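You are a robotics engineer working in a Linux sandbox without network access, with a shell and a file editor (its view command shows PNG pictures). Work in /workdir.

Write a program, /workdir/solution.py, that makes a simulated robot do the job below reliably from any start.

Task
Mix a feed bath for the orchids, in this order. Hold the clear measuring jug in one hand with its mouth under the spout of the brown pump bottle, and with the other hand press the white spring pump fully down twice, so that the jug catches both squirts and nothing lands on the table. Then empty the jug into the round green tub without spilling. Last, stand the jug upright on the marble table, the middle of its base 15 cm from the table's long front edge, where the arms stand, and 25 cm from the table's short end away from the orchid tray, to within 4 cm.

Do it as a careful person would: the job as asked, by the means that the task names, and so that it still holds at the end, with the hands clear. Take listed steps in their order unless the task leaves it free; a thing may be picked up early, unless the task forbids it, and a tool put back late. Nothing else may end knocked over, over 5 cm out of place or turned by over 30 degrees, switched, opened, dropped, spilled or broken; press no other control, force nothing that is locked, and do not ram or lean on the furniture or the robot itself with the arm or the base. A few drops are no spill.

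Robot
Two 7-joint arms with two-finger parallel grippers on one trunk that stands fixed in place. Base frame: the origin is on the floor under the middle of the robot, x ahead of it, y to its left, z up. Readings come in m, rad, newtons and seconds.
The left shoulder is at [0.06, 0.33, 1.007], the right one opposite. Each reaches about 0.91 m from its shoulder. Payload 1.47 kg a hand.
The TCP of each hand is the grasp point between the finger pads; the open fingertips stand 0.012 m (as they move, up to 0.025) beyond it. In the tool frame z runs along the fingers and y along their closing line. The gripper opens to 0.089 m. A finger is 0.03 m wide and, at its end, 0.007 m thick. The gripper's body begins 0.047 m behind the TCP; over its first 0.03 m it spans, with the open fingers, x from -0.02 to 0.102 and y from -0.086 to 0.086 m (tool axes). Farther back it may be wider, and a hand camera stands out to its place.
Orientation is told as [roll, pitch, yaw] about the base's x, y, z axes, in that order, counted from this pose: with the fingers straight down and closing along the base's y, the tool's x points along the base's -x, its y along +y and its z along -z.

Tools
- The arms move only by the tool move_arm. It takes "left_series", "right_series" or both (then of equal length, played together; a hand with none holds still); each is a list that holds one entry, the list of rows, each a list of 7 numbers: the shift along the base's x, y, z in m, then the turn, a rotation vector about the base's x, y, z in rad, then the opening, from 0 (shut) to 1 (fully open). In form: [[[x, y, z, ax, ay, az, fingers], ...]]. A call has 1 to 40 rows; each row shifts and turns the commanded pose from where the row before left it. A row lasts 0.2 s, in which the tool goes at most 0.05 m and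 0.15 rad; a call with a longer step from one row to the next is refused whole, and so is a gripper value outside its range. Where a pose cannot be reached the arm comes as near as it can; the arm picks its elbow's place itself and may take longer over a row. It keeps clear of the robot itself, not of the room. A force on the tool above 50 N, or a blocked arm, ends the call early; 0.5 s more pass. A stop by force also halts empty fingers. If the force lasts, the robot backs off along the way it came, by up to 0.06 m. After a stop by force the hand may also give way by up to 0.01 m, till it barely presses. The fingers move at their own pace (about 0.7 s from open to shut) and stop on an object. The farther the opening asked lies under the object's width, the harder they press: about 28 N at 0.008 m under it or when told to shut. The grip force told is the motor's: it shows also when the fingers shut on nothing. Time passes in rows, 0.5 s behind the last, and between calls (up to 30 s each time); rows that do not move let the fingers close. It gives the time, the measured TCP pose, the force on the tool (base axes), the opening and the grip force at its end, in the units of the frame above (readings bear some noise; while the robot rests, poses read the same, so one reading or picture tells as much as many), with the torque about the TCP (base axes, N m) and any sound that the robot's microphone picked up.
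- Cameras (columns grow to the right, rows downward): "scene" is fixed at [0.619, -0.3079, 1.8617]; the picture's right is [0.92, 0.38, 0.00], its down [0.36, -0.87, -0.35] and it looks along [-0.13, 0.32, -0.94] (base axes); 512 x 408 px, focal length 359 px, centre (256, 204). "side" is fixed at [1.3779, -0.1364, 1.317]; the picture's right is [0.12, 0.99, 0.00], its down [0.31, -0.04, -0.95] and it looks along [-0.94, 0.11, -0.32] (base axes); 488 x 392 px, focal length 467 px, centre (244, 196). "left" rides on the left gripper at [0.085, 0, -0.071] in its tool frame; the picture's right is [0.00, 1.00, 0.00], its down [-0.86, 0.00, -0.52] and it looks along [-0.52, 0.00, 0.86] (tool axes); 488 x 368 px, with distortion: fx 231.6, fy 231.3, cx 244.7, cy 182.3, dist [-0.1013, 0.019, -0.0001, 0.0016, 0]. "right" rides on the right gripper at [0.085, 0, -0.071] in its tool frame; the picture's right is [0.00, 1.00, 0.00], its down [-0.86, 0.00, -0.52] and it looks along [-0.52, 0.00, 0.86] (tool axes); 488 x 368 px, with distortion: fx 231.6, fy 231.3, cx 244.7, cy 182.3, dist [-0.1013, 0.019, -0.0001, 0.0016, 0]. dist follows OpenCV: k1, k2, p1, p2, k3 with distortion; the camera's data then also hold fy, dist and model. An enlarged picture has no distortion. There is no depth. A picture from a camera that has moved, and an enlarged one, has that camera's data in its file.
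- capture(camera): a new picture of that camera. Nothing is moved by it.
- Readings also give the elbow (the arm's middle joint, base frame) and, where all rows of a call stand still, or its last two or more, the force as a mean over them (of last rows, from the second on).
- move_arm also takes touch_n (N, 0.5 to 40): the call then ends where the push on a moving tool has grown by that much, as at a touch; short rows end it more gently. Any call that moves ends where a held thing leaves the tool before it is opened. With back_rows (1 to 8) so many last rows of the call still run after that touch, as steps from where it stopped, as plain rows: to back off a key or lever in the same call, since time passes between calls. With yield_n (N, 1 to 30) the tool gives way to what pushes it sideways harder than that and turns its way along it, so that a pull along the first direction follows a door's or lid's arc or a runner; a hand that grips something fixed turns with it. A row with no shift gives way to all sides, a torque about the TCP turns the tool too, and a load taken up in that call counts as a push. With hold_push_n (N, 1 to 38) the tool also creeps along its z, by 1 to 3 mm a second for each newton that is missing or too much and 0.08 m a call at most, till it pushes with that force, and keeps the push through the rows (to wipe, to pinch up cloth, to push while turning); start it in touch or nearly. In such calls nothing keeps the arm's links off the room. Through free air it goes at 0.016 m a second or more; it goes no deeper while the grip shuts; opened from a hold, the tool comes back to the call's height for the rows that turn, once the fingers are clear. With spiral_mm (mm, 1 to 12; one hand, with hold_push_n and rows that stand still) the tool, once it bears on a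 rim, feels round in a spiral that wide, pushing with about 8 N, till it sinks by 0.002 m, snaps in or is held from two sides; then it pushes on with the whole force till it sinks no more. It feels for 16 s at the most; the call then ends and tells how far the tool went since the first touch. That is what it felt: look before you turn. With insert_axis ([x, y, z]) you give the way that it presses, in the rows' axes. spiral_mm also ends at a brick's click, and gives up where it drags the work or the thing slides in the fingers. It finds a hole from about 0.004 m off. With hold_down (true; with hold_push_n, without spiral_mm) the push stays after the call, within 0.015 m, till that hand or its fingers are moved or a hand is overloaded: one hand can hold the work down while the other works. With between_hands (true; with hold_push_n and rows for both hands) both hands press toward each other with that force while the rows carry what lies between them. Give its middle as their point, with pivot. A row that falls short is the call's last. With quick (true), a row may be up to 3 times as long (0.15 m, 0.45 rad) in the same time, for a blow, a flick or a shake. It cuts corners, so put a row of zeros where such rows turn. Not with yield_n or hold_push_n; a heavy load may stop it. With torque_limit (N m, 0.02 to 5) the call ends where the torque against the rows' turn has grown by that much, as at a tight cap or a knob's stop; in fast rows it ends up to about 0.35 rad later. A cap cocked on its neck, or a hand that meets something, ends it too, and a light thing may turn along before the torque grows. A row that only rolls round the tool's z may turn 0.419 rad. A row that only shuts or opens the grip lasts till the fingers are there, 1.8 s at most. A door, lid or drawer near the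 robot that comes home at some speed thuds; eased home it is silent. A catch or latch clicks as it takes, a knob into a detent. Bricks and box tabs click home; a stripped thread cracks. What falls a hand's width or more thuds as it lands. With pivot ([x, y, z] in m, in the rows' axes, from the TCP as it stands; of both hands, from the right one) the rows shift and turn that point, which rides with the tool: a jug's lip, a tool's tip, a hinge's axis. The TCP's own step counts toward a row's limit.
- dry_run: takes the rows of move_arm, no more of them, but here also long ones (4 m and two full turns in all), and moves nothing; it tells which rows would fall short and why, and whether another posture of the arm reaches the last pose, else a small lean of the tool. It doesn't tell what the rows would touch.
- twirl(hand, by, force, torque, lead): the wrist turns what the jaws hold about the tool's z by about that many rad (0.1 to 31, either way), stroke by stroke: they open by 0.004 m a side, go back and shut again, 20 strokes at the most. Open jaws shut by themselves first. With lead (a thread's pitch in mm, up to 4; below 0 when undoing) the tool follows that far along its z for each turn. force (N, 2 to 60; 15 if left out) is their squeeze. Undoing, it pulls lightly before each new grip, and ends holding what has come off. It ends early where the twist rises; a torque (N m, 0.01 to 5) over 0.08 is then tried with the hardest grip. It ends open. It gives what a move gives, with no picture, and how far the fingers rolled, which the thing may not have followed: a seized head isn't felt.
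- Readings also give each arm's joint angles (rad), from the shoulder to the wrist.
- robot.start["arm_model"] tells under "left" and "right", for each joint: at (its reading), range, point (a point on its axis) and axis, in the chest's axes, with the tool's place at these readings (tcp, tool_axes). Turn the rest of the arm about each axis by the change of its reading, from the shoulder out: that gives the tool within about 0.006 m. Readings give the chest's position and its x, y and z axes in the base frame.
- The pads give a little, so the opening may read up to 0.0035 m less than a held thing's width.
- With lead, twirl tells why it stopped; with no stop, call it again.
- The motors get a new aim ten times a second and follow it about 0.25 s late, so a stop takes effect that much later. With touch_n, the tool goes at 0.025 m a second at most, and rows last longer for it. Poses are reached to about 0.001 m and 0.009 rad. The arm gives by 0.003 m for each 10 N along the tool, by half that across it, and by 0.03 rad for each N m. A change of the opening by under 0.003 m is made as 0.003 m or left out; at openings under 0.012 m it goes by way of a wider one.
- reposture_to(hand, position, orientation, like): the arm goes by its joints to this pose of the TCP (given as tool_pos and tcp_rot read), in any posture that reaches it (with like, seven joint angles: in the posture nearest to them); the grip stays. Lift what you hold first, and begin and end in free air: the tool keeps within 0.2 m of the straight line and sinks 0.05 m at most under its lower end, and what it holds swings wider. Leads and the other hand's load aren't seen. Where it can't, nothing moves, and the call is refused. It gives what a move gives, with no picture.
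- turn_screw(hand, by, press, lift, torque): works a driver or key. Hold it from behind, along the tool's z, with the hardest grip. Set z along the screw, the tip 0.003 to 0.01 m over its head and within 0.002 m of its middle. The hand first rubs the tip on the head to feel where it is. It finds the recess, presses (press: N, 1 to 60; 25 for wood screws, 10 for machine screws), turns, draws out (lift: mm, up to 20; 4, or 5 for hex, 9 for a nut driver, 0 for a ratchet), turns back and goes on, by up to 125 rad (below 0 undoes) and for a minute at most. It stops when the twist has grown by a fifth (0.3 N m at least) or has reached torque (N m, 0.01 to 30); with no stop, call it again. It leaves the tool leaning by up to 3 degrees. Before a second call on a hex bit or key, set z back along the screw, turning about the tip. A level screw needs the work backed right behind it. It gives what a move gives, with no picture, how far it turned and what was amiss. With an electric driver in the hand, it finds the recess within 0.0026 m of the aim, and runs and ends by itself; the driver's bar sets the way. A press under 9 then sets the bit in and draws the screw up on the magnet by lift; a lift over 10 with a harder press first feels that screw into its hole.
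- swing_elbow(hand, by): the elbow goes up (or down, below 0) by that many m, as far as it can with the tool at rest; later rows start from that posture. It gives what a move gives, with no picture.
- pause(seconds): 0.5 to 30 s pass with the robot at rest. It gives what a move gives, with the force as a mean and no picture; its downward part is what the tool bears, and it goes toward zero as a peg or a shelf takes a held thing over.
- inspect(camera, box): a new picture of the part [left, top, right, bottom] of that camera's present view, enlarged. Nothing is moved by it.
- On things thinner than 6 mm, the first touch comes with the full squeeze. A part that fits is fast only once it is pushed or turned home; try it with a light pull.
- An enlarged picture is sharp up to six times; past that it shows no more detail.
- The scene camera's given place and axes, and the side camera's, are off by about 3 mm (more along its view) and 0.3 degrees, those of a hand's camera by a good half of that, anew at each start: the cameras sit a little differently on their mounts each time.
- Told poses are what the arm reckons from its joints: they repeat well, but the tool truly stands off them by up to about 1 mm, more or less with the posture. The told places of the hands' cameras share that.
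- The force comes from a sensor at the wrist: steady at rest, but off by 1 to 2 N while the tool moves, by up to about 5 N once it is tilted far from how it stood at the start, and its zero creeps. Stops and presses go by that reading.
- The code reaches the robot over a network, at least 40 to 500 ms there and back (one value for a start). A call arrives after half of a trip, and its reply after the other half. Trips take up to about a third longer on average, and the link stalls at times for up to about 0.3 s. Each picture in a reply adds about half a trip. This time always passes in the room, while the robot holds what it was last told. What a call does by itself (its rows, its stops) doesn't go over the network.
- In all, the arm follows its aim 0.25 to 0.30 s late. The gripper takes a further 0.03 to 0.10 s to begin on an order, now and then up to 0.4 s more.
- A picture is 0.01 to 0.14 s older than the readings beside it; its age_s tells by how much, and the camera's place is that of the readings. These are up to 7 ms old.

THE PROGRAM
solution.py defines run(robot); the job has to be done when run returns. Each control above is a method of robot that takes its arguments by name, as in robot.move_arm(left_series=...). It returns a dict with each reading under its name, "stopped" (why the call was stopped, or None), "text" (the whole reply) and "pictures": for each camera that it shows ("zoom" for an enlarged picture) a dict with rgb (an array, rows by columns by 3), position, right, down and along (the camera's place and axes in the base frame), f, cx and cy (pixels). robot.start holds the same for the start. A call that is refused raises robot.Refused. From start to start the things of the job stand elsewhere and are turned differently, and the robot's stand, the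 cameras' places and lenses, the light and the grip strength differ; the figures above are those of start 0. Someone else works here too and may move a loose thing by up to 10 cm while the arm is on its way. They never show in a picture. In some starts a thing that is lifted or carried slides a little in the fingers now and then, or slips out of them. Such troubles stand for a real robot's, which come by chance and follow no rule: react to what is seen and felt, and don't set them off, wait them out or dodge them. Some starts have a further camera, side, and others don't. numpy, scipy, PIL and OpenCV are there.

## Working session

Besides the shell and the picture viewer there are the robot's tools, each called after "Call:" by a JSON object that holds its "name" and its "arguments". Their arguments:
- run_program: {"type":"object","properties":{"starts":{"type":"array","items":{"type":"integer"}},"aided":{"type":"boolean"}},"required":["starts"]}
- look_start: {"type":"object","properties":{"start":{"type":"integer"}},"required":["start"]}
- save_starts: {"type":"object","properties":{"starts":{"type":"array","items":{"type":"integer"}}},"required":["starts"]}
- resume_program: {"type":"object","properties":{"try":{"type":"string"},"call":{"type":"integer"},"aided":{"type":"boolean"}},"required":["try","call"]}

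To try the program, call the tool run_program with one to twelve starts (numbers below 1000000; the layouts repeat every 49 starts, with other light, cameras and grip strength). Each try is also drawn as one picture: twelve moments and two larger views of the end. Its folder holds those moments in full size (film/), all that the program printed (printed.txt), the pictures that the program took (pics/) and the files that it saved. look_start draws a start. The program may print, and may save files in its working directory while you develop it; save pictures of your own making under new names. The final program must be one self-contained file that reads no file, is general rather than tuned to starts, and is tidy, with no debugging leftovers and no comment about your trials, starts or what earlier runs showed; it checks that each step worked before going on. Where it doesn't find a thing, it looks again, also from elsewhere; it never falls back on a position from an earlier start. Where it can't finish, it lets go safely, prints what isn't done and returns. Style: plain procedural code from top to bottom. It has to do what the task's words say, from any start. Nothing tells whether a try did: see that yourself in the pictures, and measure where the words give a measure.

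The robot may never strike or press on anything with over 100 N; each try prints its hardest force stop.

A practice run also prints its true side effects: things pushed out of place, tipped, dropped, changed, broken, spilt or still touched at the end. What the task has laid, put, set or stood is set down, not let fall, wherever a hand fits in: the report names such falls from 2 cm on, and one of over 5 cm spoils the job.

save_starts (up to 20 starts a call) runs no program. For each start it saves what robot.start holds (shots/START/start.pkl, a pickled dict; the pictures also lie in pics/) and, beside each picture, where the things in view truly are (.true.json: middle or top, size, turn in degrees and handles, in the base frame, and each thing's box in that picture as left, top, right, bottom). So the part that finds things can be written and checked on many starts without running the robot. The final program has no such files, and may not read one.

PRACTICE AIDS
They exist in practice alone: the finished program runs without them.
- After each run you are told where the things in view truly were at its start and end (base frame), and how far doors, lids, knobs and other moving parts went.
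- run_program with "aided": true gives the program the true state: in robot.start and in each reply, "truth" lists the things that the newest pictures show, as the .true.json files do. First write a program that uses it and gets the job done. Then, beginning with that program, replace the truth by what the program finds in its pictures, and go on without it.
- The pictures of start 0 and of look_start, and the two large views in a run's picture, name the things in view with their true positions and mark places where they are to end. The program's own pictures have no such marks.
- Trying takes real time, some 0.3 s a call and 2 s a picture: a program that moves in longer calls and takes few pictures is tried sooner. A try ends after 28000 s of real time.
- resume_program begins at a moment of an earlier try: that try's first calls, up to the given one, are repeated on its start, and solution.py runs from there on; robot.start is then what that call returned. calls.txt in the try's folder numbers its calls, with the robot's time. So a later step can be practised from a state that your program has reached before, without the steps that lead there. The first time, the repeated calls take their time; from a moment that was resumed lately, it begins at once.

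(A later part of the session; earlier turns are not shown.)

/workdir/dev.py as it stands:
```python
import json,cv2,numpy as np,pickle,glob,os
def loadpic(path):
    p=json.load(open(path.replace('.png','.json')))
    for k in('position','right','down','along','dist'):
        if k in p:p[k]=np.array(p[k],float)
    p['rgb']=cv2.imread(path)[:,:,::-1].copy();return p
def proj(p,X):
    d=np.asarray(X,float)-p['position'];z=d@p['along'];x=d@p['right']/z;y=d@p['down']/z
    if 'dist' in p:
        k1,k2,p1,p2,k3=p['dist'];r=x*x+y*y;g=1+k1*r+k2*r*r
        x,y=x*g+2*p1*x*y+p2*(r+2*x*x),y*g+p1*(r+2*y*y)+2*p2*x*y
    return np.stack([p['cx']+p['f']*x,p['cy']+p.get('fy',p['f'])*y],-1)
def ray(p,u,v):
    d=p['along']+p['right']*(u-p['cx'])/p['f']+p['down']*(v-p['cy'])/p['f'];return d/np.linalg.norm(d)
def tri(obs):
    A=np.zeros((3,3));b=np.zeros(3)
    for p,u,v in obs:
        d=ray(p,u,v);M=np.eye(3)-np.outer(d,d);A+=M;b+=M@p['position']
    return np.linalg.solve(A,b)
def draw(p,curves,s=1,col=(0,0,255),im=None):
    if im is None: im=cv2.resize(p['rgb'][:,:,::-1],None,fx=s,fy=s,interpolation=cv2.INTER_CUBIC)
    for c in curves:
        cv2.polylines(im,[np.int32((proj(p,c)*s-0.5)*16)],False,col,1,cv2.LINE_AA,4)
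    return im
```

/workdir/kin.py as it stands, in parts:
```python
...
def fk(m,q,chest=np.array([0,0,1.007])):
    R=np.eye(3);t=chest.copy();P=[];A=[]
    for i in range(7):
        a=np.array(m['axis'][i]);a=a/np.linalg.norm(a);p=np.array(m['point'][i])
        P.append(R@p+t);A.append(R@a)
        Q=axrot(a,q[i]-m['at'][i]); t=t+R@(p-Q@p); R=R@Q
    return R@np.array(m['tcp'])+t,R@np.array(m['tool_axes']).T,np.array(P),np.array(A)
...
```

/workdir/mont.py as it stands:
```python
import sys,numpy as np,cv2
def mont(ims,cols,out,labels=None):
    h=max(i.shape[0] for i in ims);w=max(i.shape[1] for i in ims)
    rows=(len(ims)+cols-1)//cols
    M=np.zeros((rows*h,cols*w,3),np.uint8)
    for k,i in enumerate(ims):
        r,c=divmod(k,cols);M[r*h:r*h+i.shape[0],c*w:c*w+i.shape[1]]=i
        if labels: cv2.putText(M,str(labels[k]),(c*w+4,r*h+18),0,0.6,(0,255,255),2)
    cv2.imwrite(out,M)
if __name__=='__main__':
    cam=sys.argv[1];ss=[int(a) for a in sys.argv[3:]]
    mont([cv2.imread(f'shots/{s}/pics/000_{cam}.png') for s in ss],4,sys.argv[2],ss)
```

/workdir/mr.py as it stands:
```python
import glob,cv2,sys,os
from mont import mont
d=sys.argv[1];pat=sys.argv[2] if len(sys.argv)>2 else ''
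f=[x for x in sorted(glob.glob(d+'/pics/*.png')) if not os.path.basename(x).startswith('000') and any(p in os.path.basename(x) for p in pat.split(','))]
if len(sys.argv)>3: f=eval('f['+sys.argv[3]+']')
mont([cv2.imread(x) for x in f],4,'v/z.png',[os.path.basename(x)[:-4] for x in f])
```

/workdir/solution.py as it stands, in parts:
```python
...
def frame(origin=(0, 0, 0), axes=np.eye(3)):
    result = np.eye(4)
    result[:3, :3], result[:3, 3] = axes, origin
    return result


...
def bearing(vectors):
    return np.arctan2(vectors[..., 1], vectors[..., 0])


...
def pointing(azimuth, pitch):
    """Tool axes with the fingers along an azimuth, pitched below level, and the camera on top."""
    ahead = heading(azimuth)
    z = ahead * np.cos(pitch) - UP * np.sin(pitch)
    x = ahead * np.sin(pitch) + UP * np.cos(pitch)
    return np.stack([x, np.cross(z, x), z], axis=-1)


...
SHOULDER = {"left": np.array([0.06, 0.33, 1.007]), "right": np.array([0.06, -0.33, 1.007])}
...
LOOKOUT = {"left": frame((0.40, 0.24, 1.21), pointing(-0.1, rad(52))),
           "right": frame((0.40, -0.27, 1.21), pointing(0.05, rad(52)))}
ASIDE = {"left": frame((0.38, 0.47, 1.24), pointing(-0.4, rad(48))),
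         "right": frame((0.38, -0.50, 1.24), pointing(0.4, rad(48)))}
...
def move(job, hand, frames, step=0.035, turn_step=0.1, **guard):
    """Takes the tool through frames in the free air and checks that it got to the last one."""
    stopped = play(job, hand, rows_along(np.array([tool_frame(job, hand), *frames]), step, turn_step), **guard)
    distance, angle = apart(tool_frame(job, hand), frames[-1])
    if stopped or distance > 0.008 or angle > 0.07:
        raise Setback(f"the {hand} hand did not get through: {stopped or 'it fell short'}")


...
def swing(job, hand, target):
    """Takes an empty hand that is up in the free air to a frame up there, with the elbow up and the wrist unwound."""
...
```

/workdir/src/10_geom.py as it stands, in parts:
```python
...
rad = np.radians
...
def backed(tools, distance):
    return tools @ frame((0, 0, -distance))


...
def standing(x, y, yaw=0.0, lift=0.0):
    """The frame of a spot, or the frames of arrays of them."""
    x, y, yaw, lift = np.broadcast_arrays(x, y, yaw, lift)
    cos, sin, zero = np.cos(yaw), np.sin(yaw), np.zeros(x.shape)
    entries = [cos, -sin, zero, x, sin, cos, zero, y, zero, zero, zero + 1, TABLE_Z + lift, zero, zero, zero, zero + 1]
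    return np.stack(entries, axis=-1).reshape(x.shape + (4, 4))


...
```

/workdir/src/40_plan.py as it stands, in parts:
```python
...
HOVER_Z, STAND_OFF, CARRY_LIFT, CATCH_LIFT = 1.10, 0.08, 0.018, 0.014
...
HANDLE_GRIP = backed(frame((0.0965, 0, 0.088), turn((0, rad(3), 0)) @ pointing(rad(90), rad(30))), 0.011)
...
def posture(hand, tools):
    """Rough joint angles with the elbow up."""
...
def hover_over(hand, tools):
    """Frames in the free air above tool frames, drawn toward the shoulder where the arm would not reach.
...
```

Call:
{"name": "run_program", "arguments": {"starts": [34,0], "aided": true}}

```text
start 34: the program crashed; ended at 432 s after 253 calls; force stops 0; side effects: none; picture: runs/011_start34/film.png
truly, at the start (base frame, m): measuring jug middle [0.447, -0.085, 0.852], turned -73.0 degrees; feed pump middle [0.615, -0.1, 0.974], slid to -0.0 (shut 0.0, open 0.013); soaking tub middle [0.466, 0.245, 0.831], turned -105.0 degrees; marble table front strip top [0.515, 0.09, 0.78], turned -90.0 degrees
truly, at the end (base frame, m): measuring jug middle [0.495, 0.043, 0.852], turned -100.0 degrees; feed pump middle [0.615, -0.1, 0.974], slid to -0.0 (shut 0.0, open 0.013); soaking tub middle [0.466, 0.245, 0.831], turned -105.0 degrees; marble table front strip top [0.515, 0.09, 0.78], turned -90.0 degrees; orchid feed bottle middle [0.63, -0.1, 0.861], turned -90.0 degrees
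truly, parts that move: feed pump slides from 0 (shut) to 13 (open) mm: -0 at the start, -0 to 13 on the way, -0 at the end; plant mister trigger turns from 0 (shut) to 20 (open) degrees: -0 at the start, -0 to -0 on the way, -0 at the end
Setback: the tub is no longer to be seen where it was.
Setback: the jug is no longer to be seen where it was.
Setback: the jug is no longer to be seen where it was.
Setback: the jug is no longer to be seen where it was.
Setback: the jug is no longer to be seen where it was.
Setback: the jug is no longer to be seen where it was.
Setback: the jug is no longer to be seen where it was.
Setback: the jug is no longer to be seen where it was.
Setback: the jug is no longer to be seen where it was.
Setback: the jug is no longer to be seen where it was.
Setback: the jug is no longer to be seen where it was.
Setback: the jug is no longer to be seen where it was.
Setback: the jug is no longer to be seen where it was.
Traceback (most recent call last):
  File "solution.py", line 945, in run
    steps = ["the pump is not pressed twice into the jug"] * (job.strokes < 2) + ["the jug is not emptied"] * (not job.emptied)
            ~~~~~~~~~~~~~~~~~~~~~~~~~~~~~~~~~~~~~~~~~~~~~~~^~~~~~~~~~~~~~~~~~~
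TypeError: can't multiply sequence by non-int of type 'numpy.bool'

start 0: the program crashed; ended at 516 s after 325 calls; force stops 0; side effects: none; picture: runs/011_start0/film.png
truly, at the start (base frame, m): measuring jug middle [0.714, -0.021, 0.852], turned 179.0 degrees; feed pump middle [0.715, -0.15, 0.974], slid to -0.0 (shut 0.0, open 0.013); soaking tub middle [0.628, 0.274, 0.831], turned 90.0 degrees; marble table front strip top [0.615, 0.04, 0.78], turned -90.0 degrees
truly, at the end (base frame, m): measuring jug middle [0.648, 0.062, 0.852], turned -98.0 degrees; feed pump middle [0.715, -0.15, 0.974], slid to -0.0 (shut 0.0, open 0.013); soaking tub middle [0.628, 0.274, 0.831], turned 90.0 degrees; marble table front strip top [0.615, 0.04, 0.78], turned -90.0 degrees; orchid feed bottle middle [0.73, -0.15, 0.861], turned -90.0 degrees
truly, parts that move: feed pump slides from 0 (shut) to 13 (open) mm: -0 at the start, -0 to 13 on the way, -0 at the end; plant mister trigger turns from 0 (shut) to 20 (open) degrees: -0 at the start, -0 to -0 on the way, -0 at the end; long orchid leaf turns from -60 (shut) to 70 (open) degrees: -0 at the start, -0 to -0 on the way, -0 at the end
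Setback: the jug has slid in the fingers.
Setback: the jug has slid in the fingers.
Setback: the tub is no longer to be seen where it was.
Setback: the jug is no longer to be seen where it was.
Setback: the jug is no longer to be seen where it was.
Setback: the jug is no longer to be seen where it was.
Setback: the jug is no longer to be seen where it was.
Setback: the tub is no longer to be seen where it was.
Setback: the jug has been moved.
Setback: the jug has been moved.
Setback: the jug has been moved.
Setback: the jug is no longer to be seen where it was.
Setback: the jug is no longer to be seen where it was.
Traceback (most recent call last):
  File "solution.py", line 945, in run
    steps = ["the pump is not pressed twice into the jug"] * (job.strokes < 2) + ["the jug is not emptied"] * (not job.emptied)
            ~~~~~~~~~~~~~~~~~~~~~~~~~~~~~~~~~~~~~~~~~~~~~~~^~~~~~~~~~~~~~~~~~~
TypeError: can't multiply sequence by non-int of type 'numpy.bool'
```

```bash
cd /workdir; head -125 runs/011_start34/log.txt | cut -c1-215 | sed 's/  */ /g'
```

```text
[0 t=0] withdraw left
[0 t=0] withdraw right
[0 t=0] survey
[1 t=1.0] move l [0.366, 0.1399, 1.2471] q [ 0.76 -0.22 -0.16 1.44 -0.04 1.92 -2.55] F [0.2, -0.1, 0.0] T [0.01, 0.03, 0.0] w 0.0887 0.1
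[2 t=5.0] repo l [0.3997, 0.2401, 1.2097] q [ 0.27 -0.86 0.04 2.3 -0.12 1.05 0.23] F [-0.3, -0.1, -0.4] T [0.01, -0.07, 0.03] w 0.0887 0.0
[3 t=6.0] move r [0.3199, -0.2253, 1.2526] q [ 1.2 -0.54 -0.44 1.61 -0.25 2.02 -2.43] F [-0.2, -0.1, 0.2] T [0.01, -0.02, 0.0] w 0.0887 0.0
[4 t=9.8] repo r [0.4004, -0.2705, 1.21] q [ 0.18 -0.88 0.03 2.31 -0.09 1.06 0.18] F [-0.3, -0.2, 0.2] T [0.03, -0.01, -0.01] w 0.0887 0.0
[7 t=10.9] table [ 0.378 -0.564 -0.004 0. ] m=0.41
[7 t=10.9] find jug (0.444,-0.074,-73,z0,tilt0) err(1,-3,0) true z0 tilt0.0 m=0.68
[7 t=10.9] find tub (0.470,0.242,0,z0,tilt0) err(4,-3,0) true z0 tilt0.0 m=0.93
[7 t=10.9] find bottle (0.632,-0.104,180,z0,tilt0) err(2,-4,-0) true z0 tilt-0.0 m=0.70
[7 t=10.9] handle_cost 0.8910169830222542
[7 t=10.9] plan_turn left -105 lean 4 [ 0.459 -0.124 -2.42 0.018]
[7 t=10.9] take left 0.036
[8 t=17.8] repo r [0.3797, -0.5, 1.2399] q [-0.47 -0.62 -0.27 2.02 0.5 1.39 -1.13] F [0.1, 0.0, 0.1] T [0.01, 0.04, -0.01] w 0.0887 0.1
[9 t=20.6] repo l [0.3821, -0.0753, 1.0998] q [ 0.81 0.11 0.13 1.54 -0.07 1.45 -0.6 ] F [0.1, -0.2, -0.1] T [0.03, 0.02, 0.01] w 0.0887 0.1
[11 t=21.7] again jug (0.441,-0.073,-72,z0,tilt0) err(-2,-2,1) true z0 tilt0.0 m=0.78 
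[12 t=24.8] move l [0.3785, -0.0772, 0.9911] q [ 0.8 0.12 0.14 1.84 -0.08 1.16 -0.55] F [0.3, -0.1, 0.0] T [0.0, 0.04, 0.01] w 0.0355 0.0
[14 t=25.9] again jug (0.441,-0.073,-72,z0,tilt0) err(-1,-2,1) true z0 tilt0.0 m=0.77 
[15 t=27.4] move l [0.3816, -0.0754, 0.9558] q [ 0.92 0.14 0. 1.91 -0.06 1.05 -0.58] F [0.4, 0.0, -0.4] T [0.01, 0.05, 0.0] w 0.0355 0.1
[17 t=28.5] again jug (0.441,-0.073,-72,z0,tilt0) err(-2,-2,1) true z0 tilt0.0 m=0.76 
[18 t=29.9] force left [0.12, -0.09, -0.1]
[19 t=32.3] move l [0.3834, -0.0756, 0.9247] q [ 0.91 0.18 0.01 1.96 -0.07 0.97 -0.57] F [-0.2, -0.1, 0.0] T [0.02, -0.03, 0.01] w 0.0355 0.1
[20 t=33.6] move l [0.3834, -0.0756, 0.9249] q [ 0.91 0.18 0.01 1.96 -0.07 0.97 -0.57] F [-0.1, -0.2, 0.0] T [0.03, -0.02, 0.0] w 0.0276 0.0
[21 t=35.2] move l [0.3834, -0.0757, 0.9116] q [ 0.91 0.19 0.01 1.98 -0.07 0.94 -0.56] F [0.2, -0.4, 0.0] T [0.05, 0.04, 0.01] w 0.0276 0.1
[22 t=36.7] move l [0.3837, -0.0752, 0.9116] q [ 0.91 0.19 0.01 1.98 -0.07 0.94 -0.56] F [1.2, 0.4, 0.4] T [0.05, -0.06, 0.08] w 0.0051 27.0
[23 t=38.3] move l [0.3832, -0.0755, 0.9282] q [ 0.9 0.18 0.01 1.95 -0.06 0.99 -0.57] F [0.0, -0.2, -4.2] T [0.01, 0.22, -0.01] w 0.0051 26.9
[24 t=39.4] force left [-0.05, -0.09, -4.13]
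[26 t=40.5] hold jug (0.432,-0.071,-73,z17,tilt3) err(-6,1,-0) true z14 tilt1.0 m=0.73 slide [ 1.2 1.5 -1.4] [-2.1 1.5 -1.2]
[26 t=40.5] carry [ 0.459 -0.124 -2.42 0.018]
[27 t=46.3] move l [0.4343, -0.0751, 0.9275] q [ 0.73 0.24 0.09 1.89 0.04 0.92 -1.87] F [0.1, -0.2, -4.2] T [0.24, 0.1, 0.0] w 0.0051 27.2
[29 t=47.5] hold jug (0.460,-0.129,-139,z17,tilt2) err(-0,-3,0) true z14 tilt2.0 m=0.71 slide [1.7 2.4 2.1] [-0.2 0.3 -0.8]
[29 t=47.5] carry [ 0.459 -0.124 -2.42 0.018]
[30 t=49.1] move l [0.4343, -0.0755, 0.9313] q [ 0.74 0.25 0.09 1.84 -0. 0.98 -1.84] F [0.1, -0.3, -4.4] T [0.24, 0.09, 0.0] w 0.0051 26.7
[30 t=49.1] stand_jug
[31 t=52.0] move l [0.4344, -0.076, 0.9124] q [ 0.74 0.28 0.09 1.87 -0. 0.92 -1.84] F [-0.1, 0.0, -3.9] T [0.2, 0.08, 0.0] w 0.0051 27.3 stopped in row 12 (left hand): the force on the tool changed by as muc
[32 t=53.5] move l [0.4345, -0.076, 0.9125] q [ 0.74 0.28 0.09 1.87 -0. 0.92 -1.84] F [0.0, -0.1, -0.1] T [0.01, -0.01, 0.01] w 0.03 0.0
[32 t=53.5] withdraw left
[33 t=55.5] move l [0.4326, -0.0706, 0.9916] q [ 0.72 0.19 0.1 1.75 0. 1.13 -1.85] F [0.2, 0.0, -0.1] T [0.01, 0.02, 0.0] w 0.03 0.1
[34 t=57.2] move l [0.4315, -0.0712, 1.0999] q [ 0.71 0.19 0.12 1.44 -0. 1.44 -1.84] F [0.0, -0.2, -0.3] T [0.02, -0.01, -0.01] w 0.03 0.2
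[34 t=57.2] withdraw left
[34 t=57.2] withdraw right
[34 t=57.2] survey
[35 t=58.6] move l [0.4315, -0.0712, 1.1002] q [ 0.71 0.19 0.12 1.44 -0. 1.44 -1.84] F [-0.1, -0.4, -0.2] T [0.06, -0.03, 0.0] w 0.0887 0.0
[36 t=61.8] repo l [0.4001, 0.2406, 1.2105] q [ 0.27 -0.86 0.04 2.3 -0.11 1.05 0.23] F [0.0, 0.0, -0.1] T [0.0, 0.0, 0.02] w 0.0887 0.0
[37 t=62.8] move r [0.3801, -0.4998, 1.2398] q [-0.46 -0.61 -0.28 2.02 0.5 1.39 -1.13] F [-0.2, -0.1, 0.4] T [0.01, 0.03, -0.01] w 0.0887 0.0
[38 t=65.1] repo r [0.3996, -0.2701, 1.2096] q [ 0.19 -0.88 0.03 2.31 -0.09 1.06 0.19] F [-0.4, -0.2, 0.1] T [0.03, -0.03, 0.01] w 0.0887 0.1
[41 t=66.2] table [ 0.38 -0.564 0. 0. ] m=0.44
[41 t=66.2] find jug (0.463,-0.126,-139,z0,tilt0) err(2,-2,-0) true z0 tilt0.0 m=0.69
[41 t=66.2] find tub (0.470,0.241,-0,z0,tilt0) err(4,-4,-0) true z0 tilt0.0 m=0.93
[41 t=66.2] find bottle (0.632,-0.104,-179,z-0,tilt0) err(2,-4,1) true z0 tilt-0.0 m=0.70
[41 t=66.2] handle_cost 0.00360965687408229
[41 t=66.2] take left 0.027
[42 t=71.5] repo r [0.3802, -0.4999, 1.2402] q [-0.47 -0.61 -0.28 2.01 0.5 1.39 -1.13] F [-0.2, -0.1, 0.5] T [0.01, 0.04, -0.02] w 0.0887 0.1
[43 t=75.2] repo l [0.3365, -0.1314, 1.15] q [ 2.79 -0.94 -1.17 2.48 0.66 -1.12 -1.31] F [0.2, -0.1, -0.2] T [-0.03, 0.03, 0.03] w 0.0887 0.0
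[45 t=76.4] again jug (0.461,-0.125,-140,z0,tilt0) err(1,-1,-1) true z0 tilt0.0 m=0.48 
[46 t=81.3] move l [0.3345, -0.1281, 0.9132] q [ 2. 0.36 -0.88 2.64 0.18 -0.72 0.19] F [0.0, -0.3, -0.4] T [-0.02, 0.0, 0.07] w 0.0268 0.1
[48 t=82.4] again jug (0.461,-0.126,-140,z0,tilt0) err(1,-2,-1) true z0 tilt0.0 m=0.74 
[49 t=84.0] move l [0.3549, -0.1522, 0.8953] q [ 1.88 0.49 -0.8 2.52 0.13 -0.72 0.3 ] F [-0.1, 0.0, -0.2] T [-0.04, 0.02, 0.05] w 0.0268 0.1
[51 t=85.0] again jug (0.461,-0.126,-140,z0,tilt0) err(0,-2,-1) true z0 tilt0.0 m=0.74 
[52 t=86.4] force left [0.03, 0.08, -0.32]
[53 t=88.7] move l [0.3725, -0.1725, 0.8814] q [ 1.78 0.58 -0.74 2.42 0.08 -0.71 0.35] F [0.1, 0.1, -0.1] T [-0.02, 0.03, 0.02] w 0.0268 0.0
[54 t=90.0] move l [0.3725, -0.1725, 0.8814] q [ 1.78 0.58 -0.74 2.42 0.08 -0.71 0.35] F [0.1, -0.1, 0.0] T [0.0, 0.05, 0.03] w 0.0188 0.0
[55 t=91.6] move l [0.3801, -0.1809, 0.8737] q [ 1.73 0.61 -0.71 2.38 0.04 -0.71 0.38] F [-0.8, -0.2, -0.2] T [-0.01, -0.01, 0.11] w 0.0188 0.1
[56 t=92.9] move l [0.381, -0.1815, 0.8737] q [ 1.73 0.61 -0.71 2.37 0.04 -0.71 0.38] F [1.2, 1.2, 0.1] T [-0.03, 0.06, 0.07] w 0.0101 28.3
[57 t=94.5] move l [0.3795, -0.1819, 0.8911] q [ 1.78 0.56 -0.76 2.39 0.03 -0.66 0.36] F [0.2, 0.0, -4.0] T [-0.25, 0.32, 0.01] w 0.0101 28.0
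[58 t=95.6] force left [0.04, -0.04, -4.21]
[60 t=96.7] hold jug (0.467,-0.135,-140,z15,tilt3) err(7,-7,-1) true z17 tilt1.0 m=0.74 slide [-0.9 -5.4 4.4] [ 3.3 0.3 -0. ]
[60 t=96.7] hold_under_spout
[61 t=98.0] move r [0.3803, -0.4999, 1.2402] q [-0.46 -0.61 -0.28 2.01 0.5 1.39 -1.13] F [0.0, -0.1, 0.3] T [0.01, 0.06, -0.02] w 0.0887 0.0
[62 t=100.1] repo r [0.5435, -0.1475, 1.1523] q [ 0.37 -0.23 -0.03 1.94 0.06 0.95 -0.15] F [-0.3, 0.0, 0.1] T [0.01, -0.02, -0.02] w 0.0887 0.0
[65 t=101.2] again bottle (0.633,-0.102,-180,z-0,tilt0) err(3,-2,0) true z0 tilt-0.0 m=0.69 
[65 t=101.2] hold jug (0.468,-0.133,-140,z16,tilt3) err(6,-6,-1) true z17 tilt1.0 m=0.66 slide [-0.3 -5.1 4.3] [ 2.4 0.9 -0.1]
[65 t=101.2] carry [ 0.519 -0.106 -2.505 0.014]
[66 t=104.1] move l [0.432, -0.1515, 0.8917] q [ 1.44 0.5 -0.65 2.35 -0.32 -0.67 0.44] F [-0.1, -0.1, -4.1] T [-0.22, 0.35, 0.06] w 0.0101 27.3
[69 t=105.2] again bottle (0.633,-0.101,-179,z0,tilt0) err(3,-1,1) true z0 tilt-0.0 m=0.66 
[69 t=105.2] hold jug (0.517,-0.107,-143,z13,tilt1) err(3,-6,-1) true z14 tilt3.0 m=0.71 slide [-0.4 -5.2 3.5] [ 3.6 -0.2 0.1]
[69 t=105.2] press_pump
[70 t=107.9] move r [0.5439, -0.1483, 1.1528] q [ 0.37 -0.23 -0.03 1.94 0.07 0.95 -0.15] F [-0.1, 0.1, 0.2] T [0.0, 0.0, -0.03] w 0.0 20.3
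[71 t=109.8] move r [0.6338, -0.0993, 1.0623] q [ 0.38 0.12 -0.01 1.81 0.07 0.73 -0.14] F [-0.1, 0.4, 1.0] T [-0.07, 0.04, -0.04] w 0.0 19.7
[72 t=111.4] move r [0.6342, -0.1008, 1.0253] q [ 0.38 0.14 -0. 1.88 0.07 0.63 -0.14] F [-0.1, 0.0, 0.5] T [0.0, 0.03, -0.03] w 0.0 20.8
[73 t=112.5] force right [-0.03, 0.0, 0.54]
[74 t=115.8] move r [0.6348, -0.1009, 1.011] q [ 0.38 0.16 -0. 1.91 0.07 0.59 -0.14] F [-0.3, 0.1, 2.8] T [-0.01, 0.02, -0.03] w 0.0 21.8 stopped in row 13 (right hand): the force on the tool changed by as m
[75 t=118.0] move r [0.6339, -0.1012, 0.9999] q [ 0.37 0.16 0. 1.95 0.08 0.52 -0.15] F [-1.3, -0.6, 19.9] T [-0.03, 0.09, 0.0] w 0.0 21.9
[76 t=119.1] force right [-1.37, -0.63, 19.82]
[77 t=121.4] move r [0.6338, -0.1012, 0.9998] q [ 0.37 0.16 0. 1.96 0.08 0.52 -0.15] F [-3.1, -1.2, 24.3] T [-0.05, 0.12, -0.02] w 0.0 22.0
[78 t=122.5] force right [-3.03, -1.26, 24.31]
[79 t=124.8] move r [0.6368, -0.0995, 1.0308] q [ 0.37 0.15 0. 1.86 0.06 0.65 -0.13] F [-0.2, 0.0, 0.2] T [0.0, 0.01, -0.02] w 0.0 20.5
[80 t=126.8] move r [0.6002, -0.1174, 1.0991] q [ 0.36 -0.02 0. 1.87 0.08 0.81 -0.15] F [0.2, 0.4, 0.2] T [-0.04, 0.07, -0.04] w 0.0 19.6
[81 t=129.4] pause [-0.05, -0.17, -4.04] [-0.15, 0.3, 0.39]
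[81 t=129.4] hold_under_spout
[82 t=131.1] move r [0.6008, -0.1178, 1.0991] q [ 0.36 -0.02 0. 1.86 0.08 0.81 -0.16] F [-0.2, 0.4, 0.5] T [-0.06, 0.02, -0.05] w 0.0887 0.0
[83 t=132.2] repo r [0.5447, -0.1456, 1.1525] q [ 0.35 -0.22 -0. 1.93 0.08 0.95 -0.16] F [0.3, 0.3, 0.5] T [-0.04, 0.09, -0.02] w 0.0887 0.0
[86 t=133.3] again bottle (0.633,-0.101,180,z0,tilt0) err(3,-1,-0) true z0 tilt-0.0 m=0.66 
[86 t=133.3] hold jug (0.518,-0.107,-143,z13,tilt1) err(2,-5,-0) true z14 tilt2.0 m=0.70 slide [ 0. -5.1 3.6] [ 3.3 -0.1 0.2]
[86 t=133.3] press_pump
[87 t=135.6] move r [0.5451, -0.1456, 1.1526] q [ 0.34 -0.22 -0. 1.93 0.07 0.95 -0.15] F [0.0, 0.1, 0.4] T [-0.02, 0.03, -0.02] w 0.0 22.3
[88 t=137.5] move r [0.6338, -0.1005, 1.0627] q [ 0.35 0.12 0.02 1.8 0.07 0.74 -0.14] F [-0.2, 0.2, 0.3] T [-0.02, 0.01, -0.02] w 0.0 22.4
[89 t=139.1] move r [0.6349, -0.1003, 1.0252] q [ 0.35 0.15 0.02 1.88 0.06 0.63 -0.14] F [-0.1, -0.2, 0.4] T [0.03, 0.02, -0.01] w 0.0 22.5
[90 t=140.2] force right [-0.04, -0.08, 0.34]
[91 t=143.4] move r [0.6352, -0.1005, 1.0113] q [ 0.35 0.16 0.02 1.9 0.06 0.59 -0.14] F [0.0, 0.0, 2.5] T [0.01, 0.02, -0.01] w 0.0 21.1 stopped in row 13 (right hand): the force on the tool changed by as mu
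[92 t=145.7] move r [0.6343, -0.1004, 0.9999] q [ 0.35 0.16 0.02 1.95 0.07 0.52 -0.15] F [-0.8, 0.4, 18.3] T [0.0, 0.07, -0.02] w 0.0 22.5
[93 t=146.8] force right [-0.86, 0.37, 18.37]
[94 t=149.1] move r [0.6342, -0.1004, 0.9998] q [ 0.35 0.16 0.02 1.95 0.07 0.52 -0.15] F [-2.6, -0.4, 22.8] T [-0.01, 0.11, -0.01] w 0.0 22.2
[95 t=150.2] force right [-2.47, -0.26, 22.77]
[96 t=152.4] move r [0.6373, -0.0995, 1.0304] q [ 0.35 0.15 0.02 1.86 0.06 0.65 -0.13] F [0.0, 0.2, 0.2] T [-0.03, 0.02, -0.03] w 0.0 22.9
[97 t=154.5] move r [0.6011, -0.1179, 1.1] q [ 0.33 -0.02 0.02 1.86 0.08 0.81 -0.16] F [-0.2, 0.1, 0.1] T [-0.01, 0.0, -0.03] w 0.0 22.5
[98 t=157.1] pause [-0.21, -0.2, -4.17] [-0.12, 0.26, 0.19]
[98 t=157.1] empty_jug
[99 t=158.7] move r [0.6013, -0.1176, 1.1] q [ 0.33 -0.01 0.02 1.86 0.08 0.81 -0.16] F [-0.1, 0.2, 0.1] T [-0.01, 0.01, -0.03] w 0.0887 0.0
[100 t=161.3] repo r [0.3601, -0.3002, 1.2698] q [-0.56 -0.7 -0.12 2.17 1.07 1.78 -1.57] F [0.0, 0.3, 0.5] T [-0.04, 0.07, -0.04] w 0.0887 0.1
[104 t=162.4] hold jug (0.518,-0.108,-144,z13,tilt1) err(2,-6,-1) true z13 tilt2.0 m=0.73 slide [-1. -4.9 3.8] [ 3.1 0.1 -0.4]
[104 t=162.4] again tub (0.473,0.248,-0,z0,tilt0) err(7,3,-0) true z0 tilt0.0 m=0.82 
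[105 t=162.4] dry every row is in reach
[105 t=162.4] carry [ 0.501 0.064 -1.418 0.02 ]
[106 t=170.6] move l [0.5015, -0.0328, 0.8971] q [ 2.21 1.34 -1.4 2.18 0.89 0.39 0.63] F [-0.1, 0.0, -4.6] T [-0.38, -0.07, 0.01] w 0.0101 27.8
[110 t=171.8] hold jug (0.501,0.065,-82,z19,tilt1) err(4,-1,-1) true z18 tilt3.0 m=0.73 slide [-0.6 -4.5 4.5] [ 2.6 0.3 -1.1]
[110 t=171.8] again tub (0.470,0.248,-0,z0,tilt0) err(4,3,-0) true z0 tilt0.0 m=0.69 
[111 t=173.7] force left [-0.16, 0.18, -4.56]
[111 t=173.7] tilt -1.4177740515143795 0 40 0.06
[112 t=178.2] move l [0.4884, 0.0363, 1.0268] q [ 2.49 0.41 -1.58 2.47 1.22 -0.4 0.28] F [-0.2, 0.3, -4.6] T [-0.24, -0.04, 0.0] w 0.0101 28.1
[116 t=179.3] hold jug (0.500,0.051,-81,z113,tilt40) err(13,-51,-2) true z63 tilt40.0 m=0.71 slide [-0.9 -3.8 1.5] [ 2.8 0.2 -1.2]
[116 t=179.3] find tub (0.466,0.247,0,z0,tilt0) err(0,2,0) true z0 tilt0.0 m=0.35
[116 t=179.3] SETBACK in has_moved the tub is no longer to be seen where it was
[116 t=179.3] SETBACK in empty_jug the tub is no longer to be seen where it was
```

```bash
cd /workdir; cat > t5.py <<'E'
exec(open('tv.py').read())
import kin
m=pickle.load(open('shots/34/start.pkl','rb'))['arm_model']['left']
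H=hover_over('left',backed(standing(0.463,-0.126,rad(-139))@HANDLE_GRIP,STAND_OFF));print(H)
q=posture('left',H);print(q);x,R,P,A=kin.fk(m,q);print(x,R,P)
x,R,P,A=kin.fk(m,[2.79,-0.94,-1.17,2.48,0.66,-1.12,-1.31]);print(x,P)
E
python t5.py; grep -n "repo l" runs/011_start0/log.txt | cut -c1-120 | head -12; python mr.py runs/011_start34 '' '2:18'
```

```text
[[ 0.045 -0.858  0.512  0.337]
 [-0.075 -0.514 -0.854 -0.131]
 [ 0.996  0.    -0.087  1.15 ]
 [ 0.     0.     0.     1.   ]]
[ 1.031 -0.167  0.     2.599  0.    -0.775  0.   ]
[ 0.336 -0.131  1.149] [[ 0.045 -0.858  0.512]
 [-0.075 -0.514 -0.854]
 [ 0.996  0.    -0.087]] [[ 0.06   0.33   1.007]
 [ 0.06   0.33   1.007]
 [ 0.035  0.372  1.296]
 [ 0.062  0.327  1.305]
 [ 0.207  0.086  1.095]
 [ 0.207  0.086  1.095]
 [ 0.26  -0.003  1.162]]
[ 0.336 -0.131  1.147] [[ 0.06   0.33   1.007]
 [ 0.06   0.33   1.007]
 [ 0.282  0.411  1.18 ]
 [ 0.287  0.362  1.196]
 [ 0.146  0.044  1.151]
 [ 0.146  0.044  1.151]
 [ 0.26  -0.003  1.161]]
5:[2 t=4.8]   repo l [0.3997, 0.2396, 1.2099] q [ 0.26 -0.86  0.04  2.3  -0.11  1.05  0.23] F [-0.6, 0.9, 0.3] T [-0.1, 
15:[8 t=17.4]   repo l [0.3798, 0.4703, 1.2399] q [-0.43 -0.68 -0.24  2.07  0.48  1.36 -1.05] F [-1.2, 0.9, 0.3] T [-0.0
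45:[35 t=58.1]   repo l [0.4, 0.2394, 1.2098] q [ 0.27 -0.86  0.04  2.3  -0.12  1.05  0.23] F [-0.7, 0.8, 0.0] T [-0.09,
53:[39 t=65.7]   repo l [0.3801, 0.4701, 1.2398] q [-0.43 -0.68 -0.24  2.07  0.48  1.36 -1.05] F [-1.0, 0.6, 0.0] T [-0.
83:[66 t=105.5]   repo l [0.4003, 0.2399, 1.2105] q [ 0.27 -0.86  0.04  2.3  -0.12  1.05  0.23] F [-0.9, 0.6, 0.0] T [-0
91:[70 t=113.2]   repo l [0.3797, 0.4704, 1.2397] q [-0.43 -0.68 -0.24  2.07  0.48  1.36 -1.05] F [-1.0, 0.8, -0.4] T [-
123:[100 t=156.8]   repo l [0.3994, 0.2399, 1.2101] q [ 0.27 -0.86  0.04  2.3  -0.12  1.05  0.23] F [-0.9, 0.7, 0.1] T [
131:[105 t=167.1]   repo l [0.5213, -0.037, 1.1503] q [ 1.85  1.08 -1.88  2.28 -0.61 -1.14  1.5 ] F [-2.1, 1.1, 0.4] T [
209:[179 t=281.7]   repo l [0.3996, 0.2399, 1.2105] q [ 0.27 -0.86  0.04  2.3  -0.11  1.05  0.24] F [-0.9, 0.6, 0.5] T [
219:[186 t=294.7]   repo l [0.5525, 0.0041, 1.1498] q [-0.68  0.85  1.8   2.31  0.58 -1.02 -1.24] F [-2.3, 0.8, 0.8] T [
227:[190 t=300.8]   repo l [0.3998, 0.24, 1.2106] q [ 0.27 -0.86  0.04  2.3  -0.11  1.05  0.23] F [-1.0, 0.4, 0.3] T [-0
237:[197 t=313.8]   repo l [0.5522, 0.0048, 1.1494] q [-0.68  0.85  1.8   2.31  0.59 -1.02 -1.24] F [-1.9, 1.0, 0.5] T [
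```

View /workdir/v/z.png

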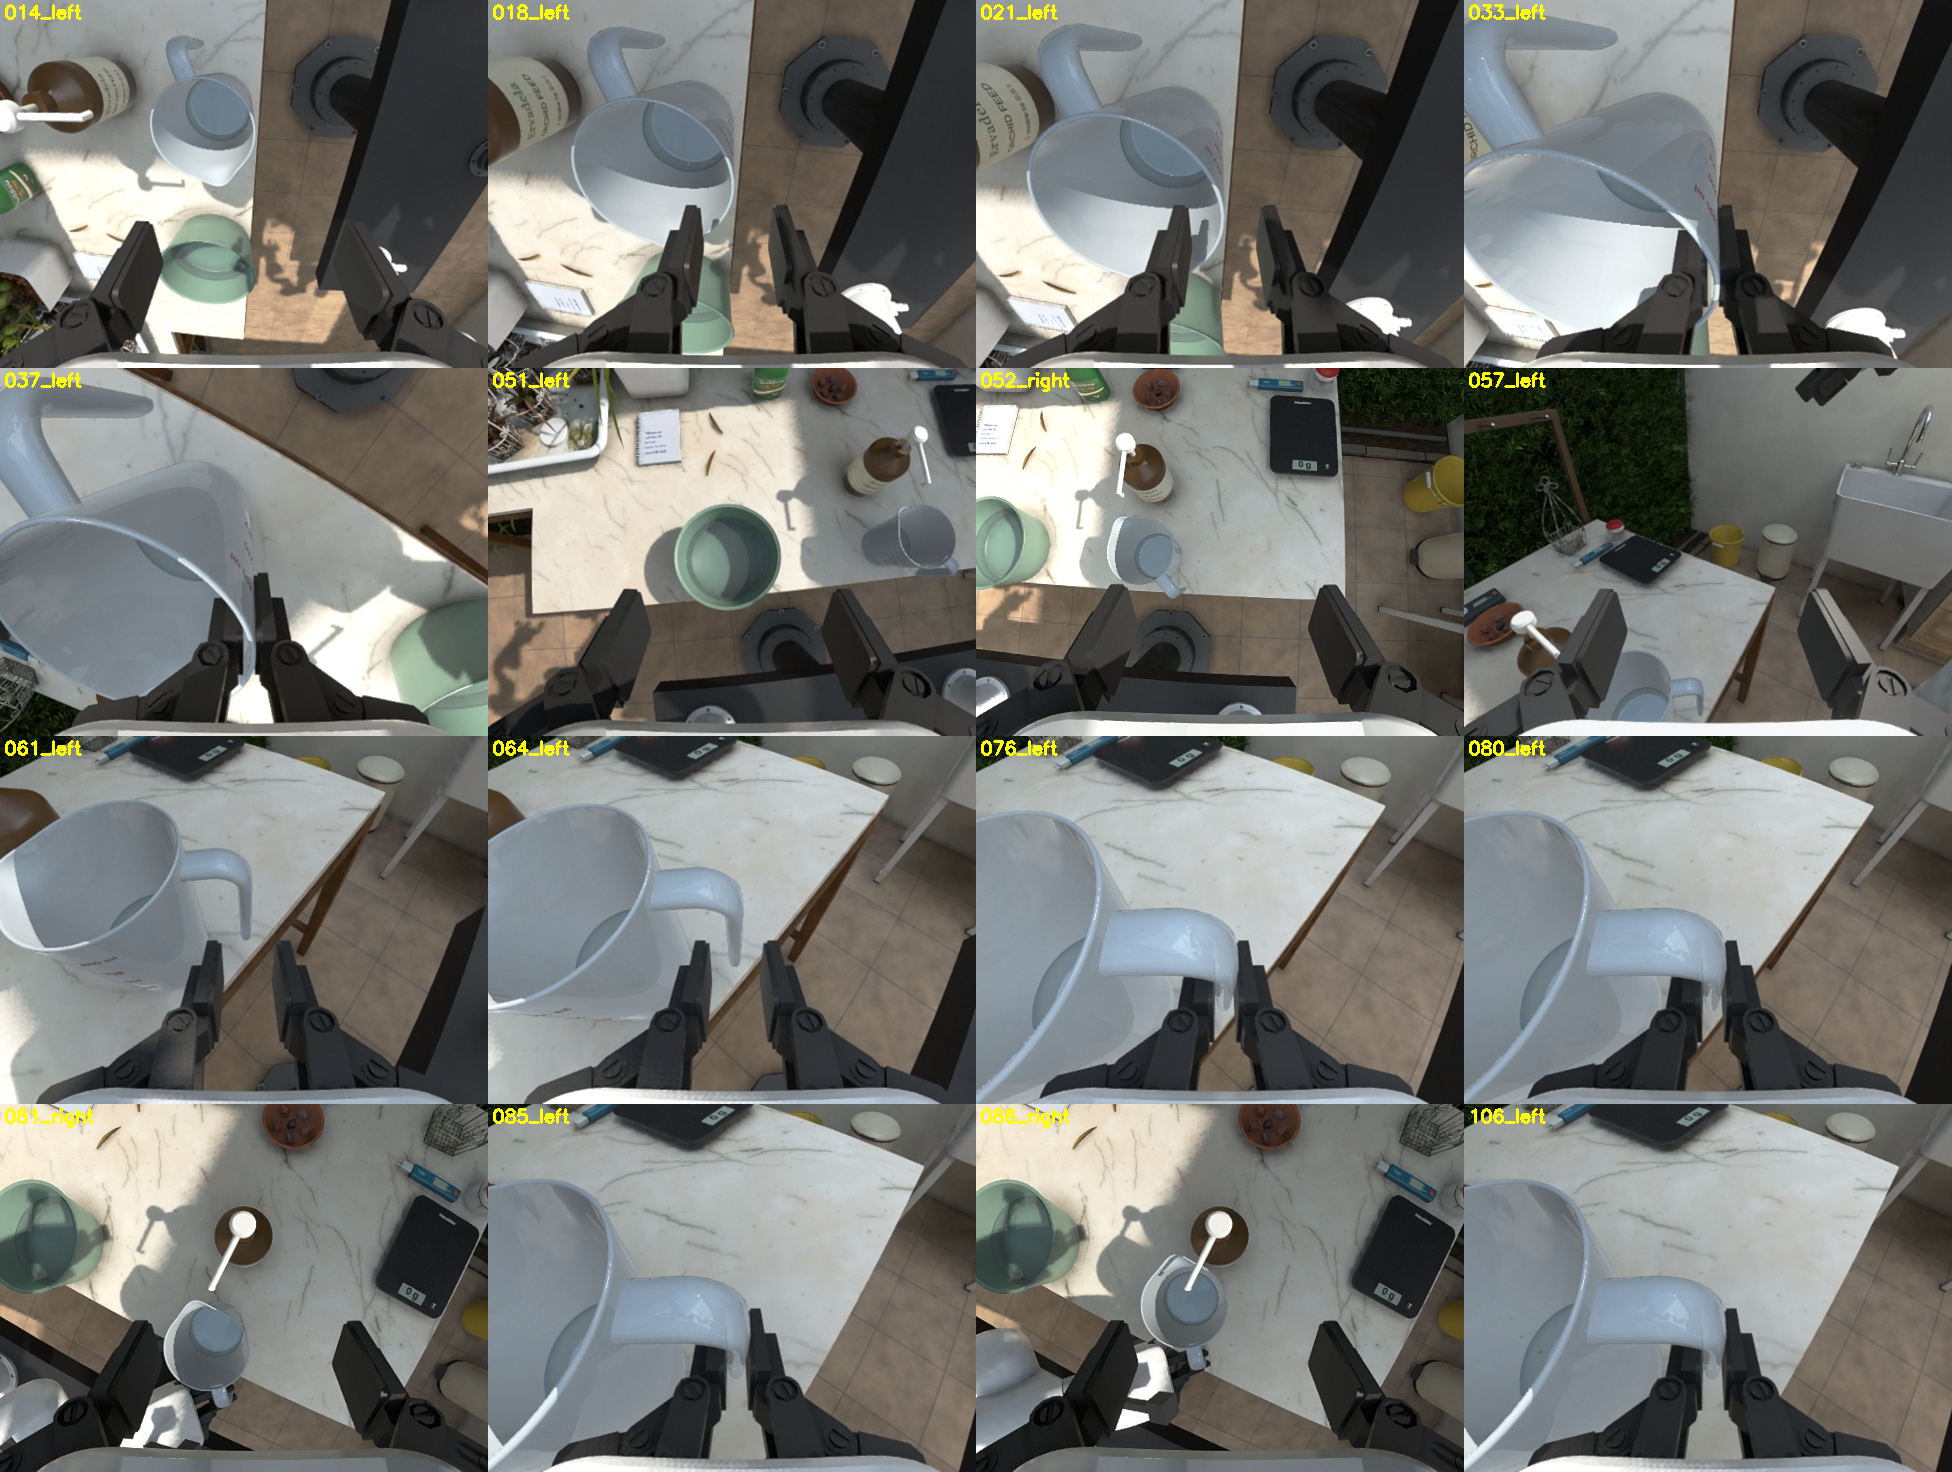

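```bash
cd /workdir; cat > e5.py <<'E'


def run(robot):
    np.set_printoptions(precision=2,suppress=True,linewidth=190)
    job=SimpleNamespace(robot=robot,reading=robot.start,opening={'left':0.089,'right':0.089})
    swing(job,'right',ASIDE['right'])
    for p in ((0.337,-0.131),(0.52,-0.037)):
      for z,pitch,how in ((1.15,5,0),(1.15,15,0),(1.15,30,0),(1.08,20,0),(1.15,5,1),(1.15,52,0)):
        swing(job,'left',LOOKOUT['left'])
        T=frame((*p,z),pointing(bearing(np.r_[p,0]-SHOULDER['left']),rad(pitch)));t=job.reading['time']
        try:
            if how: move(job,'left',[frame(T[:3,3],pointing(bearing(np.r_[p,0]-SHOULDER['left']),rad(52))),T])
            else: swing(job,'left',T)
        except Setback as e: print(e)
        print(p,z,pitch,how,posture('left',T),np.array(job.reading['left_joint angles']),round(job.reading['time']-t,1))
E
cat src/[1-5]*.py e5.py > solution.py
```

```text
(no output)
```

Call:
{"name": "run_program", "arguments": {"starts": [34], "aided": true}}

```text
start 34: the program ran to its end; ended at 79 s after 25 calls; force stops 0; side effects: none; picture: runs/012_start34/film.png
truly, at the start (base frame, m): measuring jug middle [0.447, -0.085, 0.852], turned -73.0 degrees; feed pump middle [0.615, -0.1, 0.974], slid to -0.0 (shut 0.0, open 0.013); soaking tub middle [0.466, 0.245, 0.831], turned -105.0 degrees; marble table front strip top [0.515, 0.09, 0.78], turned -90.0 degrees
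truly, at the end (base frame, m): measuring jug middle [0.447, -0.085, 0.852], turned -73.0 degrees; feed pump middle [0.615, -0.1, 0.974], slid to -0.0 (shut 0.0, open 0.013); soaking tub middle [0.466, 0.245, 0.831], turned -105.0 degrees; marble table front strip top [0.515, 0.09, 0.78], turned -90.0 degrees; orchid feed bottle middle [0.63, -0.1, 0.861], turned -90.0 degrees
truly, parts that move: feed pump slides from 0 (shut) to 13 (open) mm: -0 at the start, -0 to -0 on the way, -0 at the end; plant mister trigger turns from 0 (shut) to 20 (open) degrees: -0 at the start, -0 to -0 on the way, -0 at the end
(0.337, -0.131) 1.15 5 0 [ 1.03 -0.17  0.    2.6   0.   -0.77 -0.  ] [ 2.79 -0.94 -1.17  2.48  0.66 -1.12 -1.31] 3.7
(0.337, -0.131) 1.15 15 0 [ 1.03 -0.28  0.    2.56  0.   -0.44 -0.  ] [ 0.96 -0.29  0.05  2.56 -0.04 -0.43  0.05] 2.5
(0.337, -0.131) 1.15 30 0 [ 1.03 -0.36  0.    2.42  0.    0.03 -0.  ] [ 1.01 -0.36  0.02  2.42  0.04  0.03 -0.03] 2.0
(0.337, -0.131) 1.08 20 0 [ 1.03 -0.18  0.    2.62  0.   -0.52 -0.  ] [ 0.95 -0.18  0.07  2.62 -0.04 -0.52  0.04] 3.4
(0.337, -0.131) 1.15 5 1 [ 1.03 -0.17  0.    2.6   0.   -0.77 -0.  ] [ 1.48 -0.18 -0.39  2.59  0.09 -0.78 -0.12] 6.5
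(0.337, -0.131) 1.15 52 0 [ 1.03 -0.26  0.    2.07  0.    0.67  0.  ] [ 1.   -0.26  0.03  2.07  0.01  0.67 -0.01] 2.5
(0.52, -0.037) 1.15 5 0 [ 0.67 -0.01  0.    2.42  0.   -0.76 -0.  ] [ 1.85  1.08 -1.89  2.28 -0.62 -1.15  1.5 ] 4.7
(0.52, -0.037) 1.15 15 0 [ 0.67 -0.11  0.    2.39  0.   -0.45  0.  ] [ 0.62 -0.11  0.05  2.39 -0.03 -0.44  0.03] 2.5
(0.52, -0.037) 1.15 30 0 [ 0.67 -0.18  0.    2.26  0.    0.02  0.  ] [ 0.65 -0.18  0.02  2.25  0.02  0.02 -0.02] 2.0
(0.52, -0.037) 1.08 20 0 [ 0.67 -0.02  0.    2.45  0.   -0.51 -0.  ] [ 0.62 -0.02  0.06  2.44  0.01 -0.51 -0.01] 2.5
(0.52, -0.037) 1.15 5 1 [ 0.67 -0.01  0.    2.42  0.   -0.76 -0.  ] [ 0.82 -0.   -0.14  2.42  0.02 -0.76 -0.01] 5.8
(0.52, -0.037) 1.15 52 0 [ 0.67 -0.09  0.    1.9   0.    0.67 -0.  ] [ 0.66 -0.09  0.01  1.9   0.    0.67  0.  ] 2.5
```

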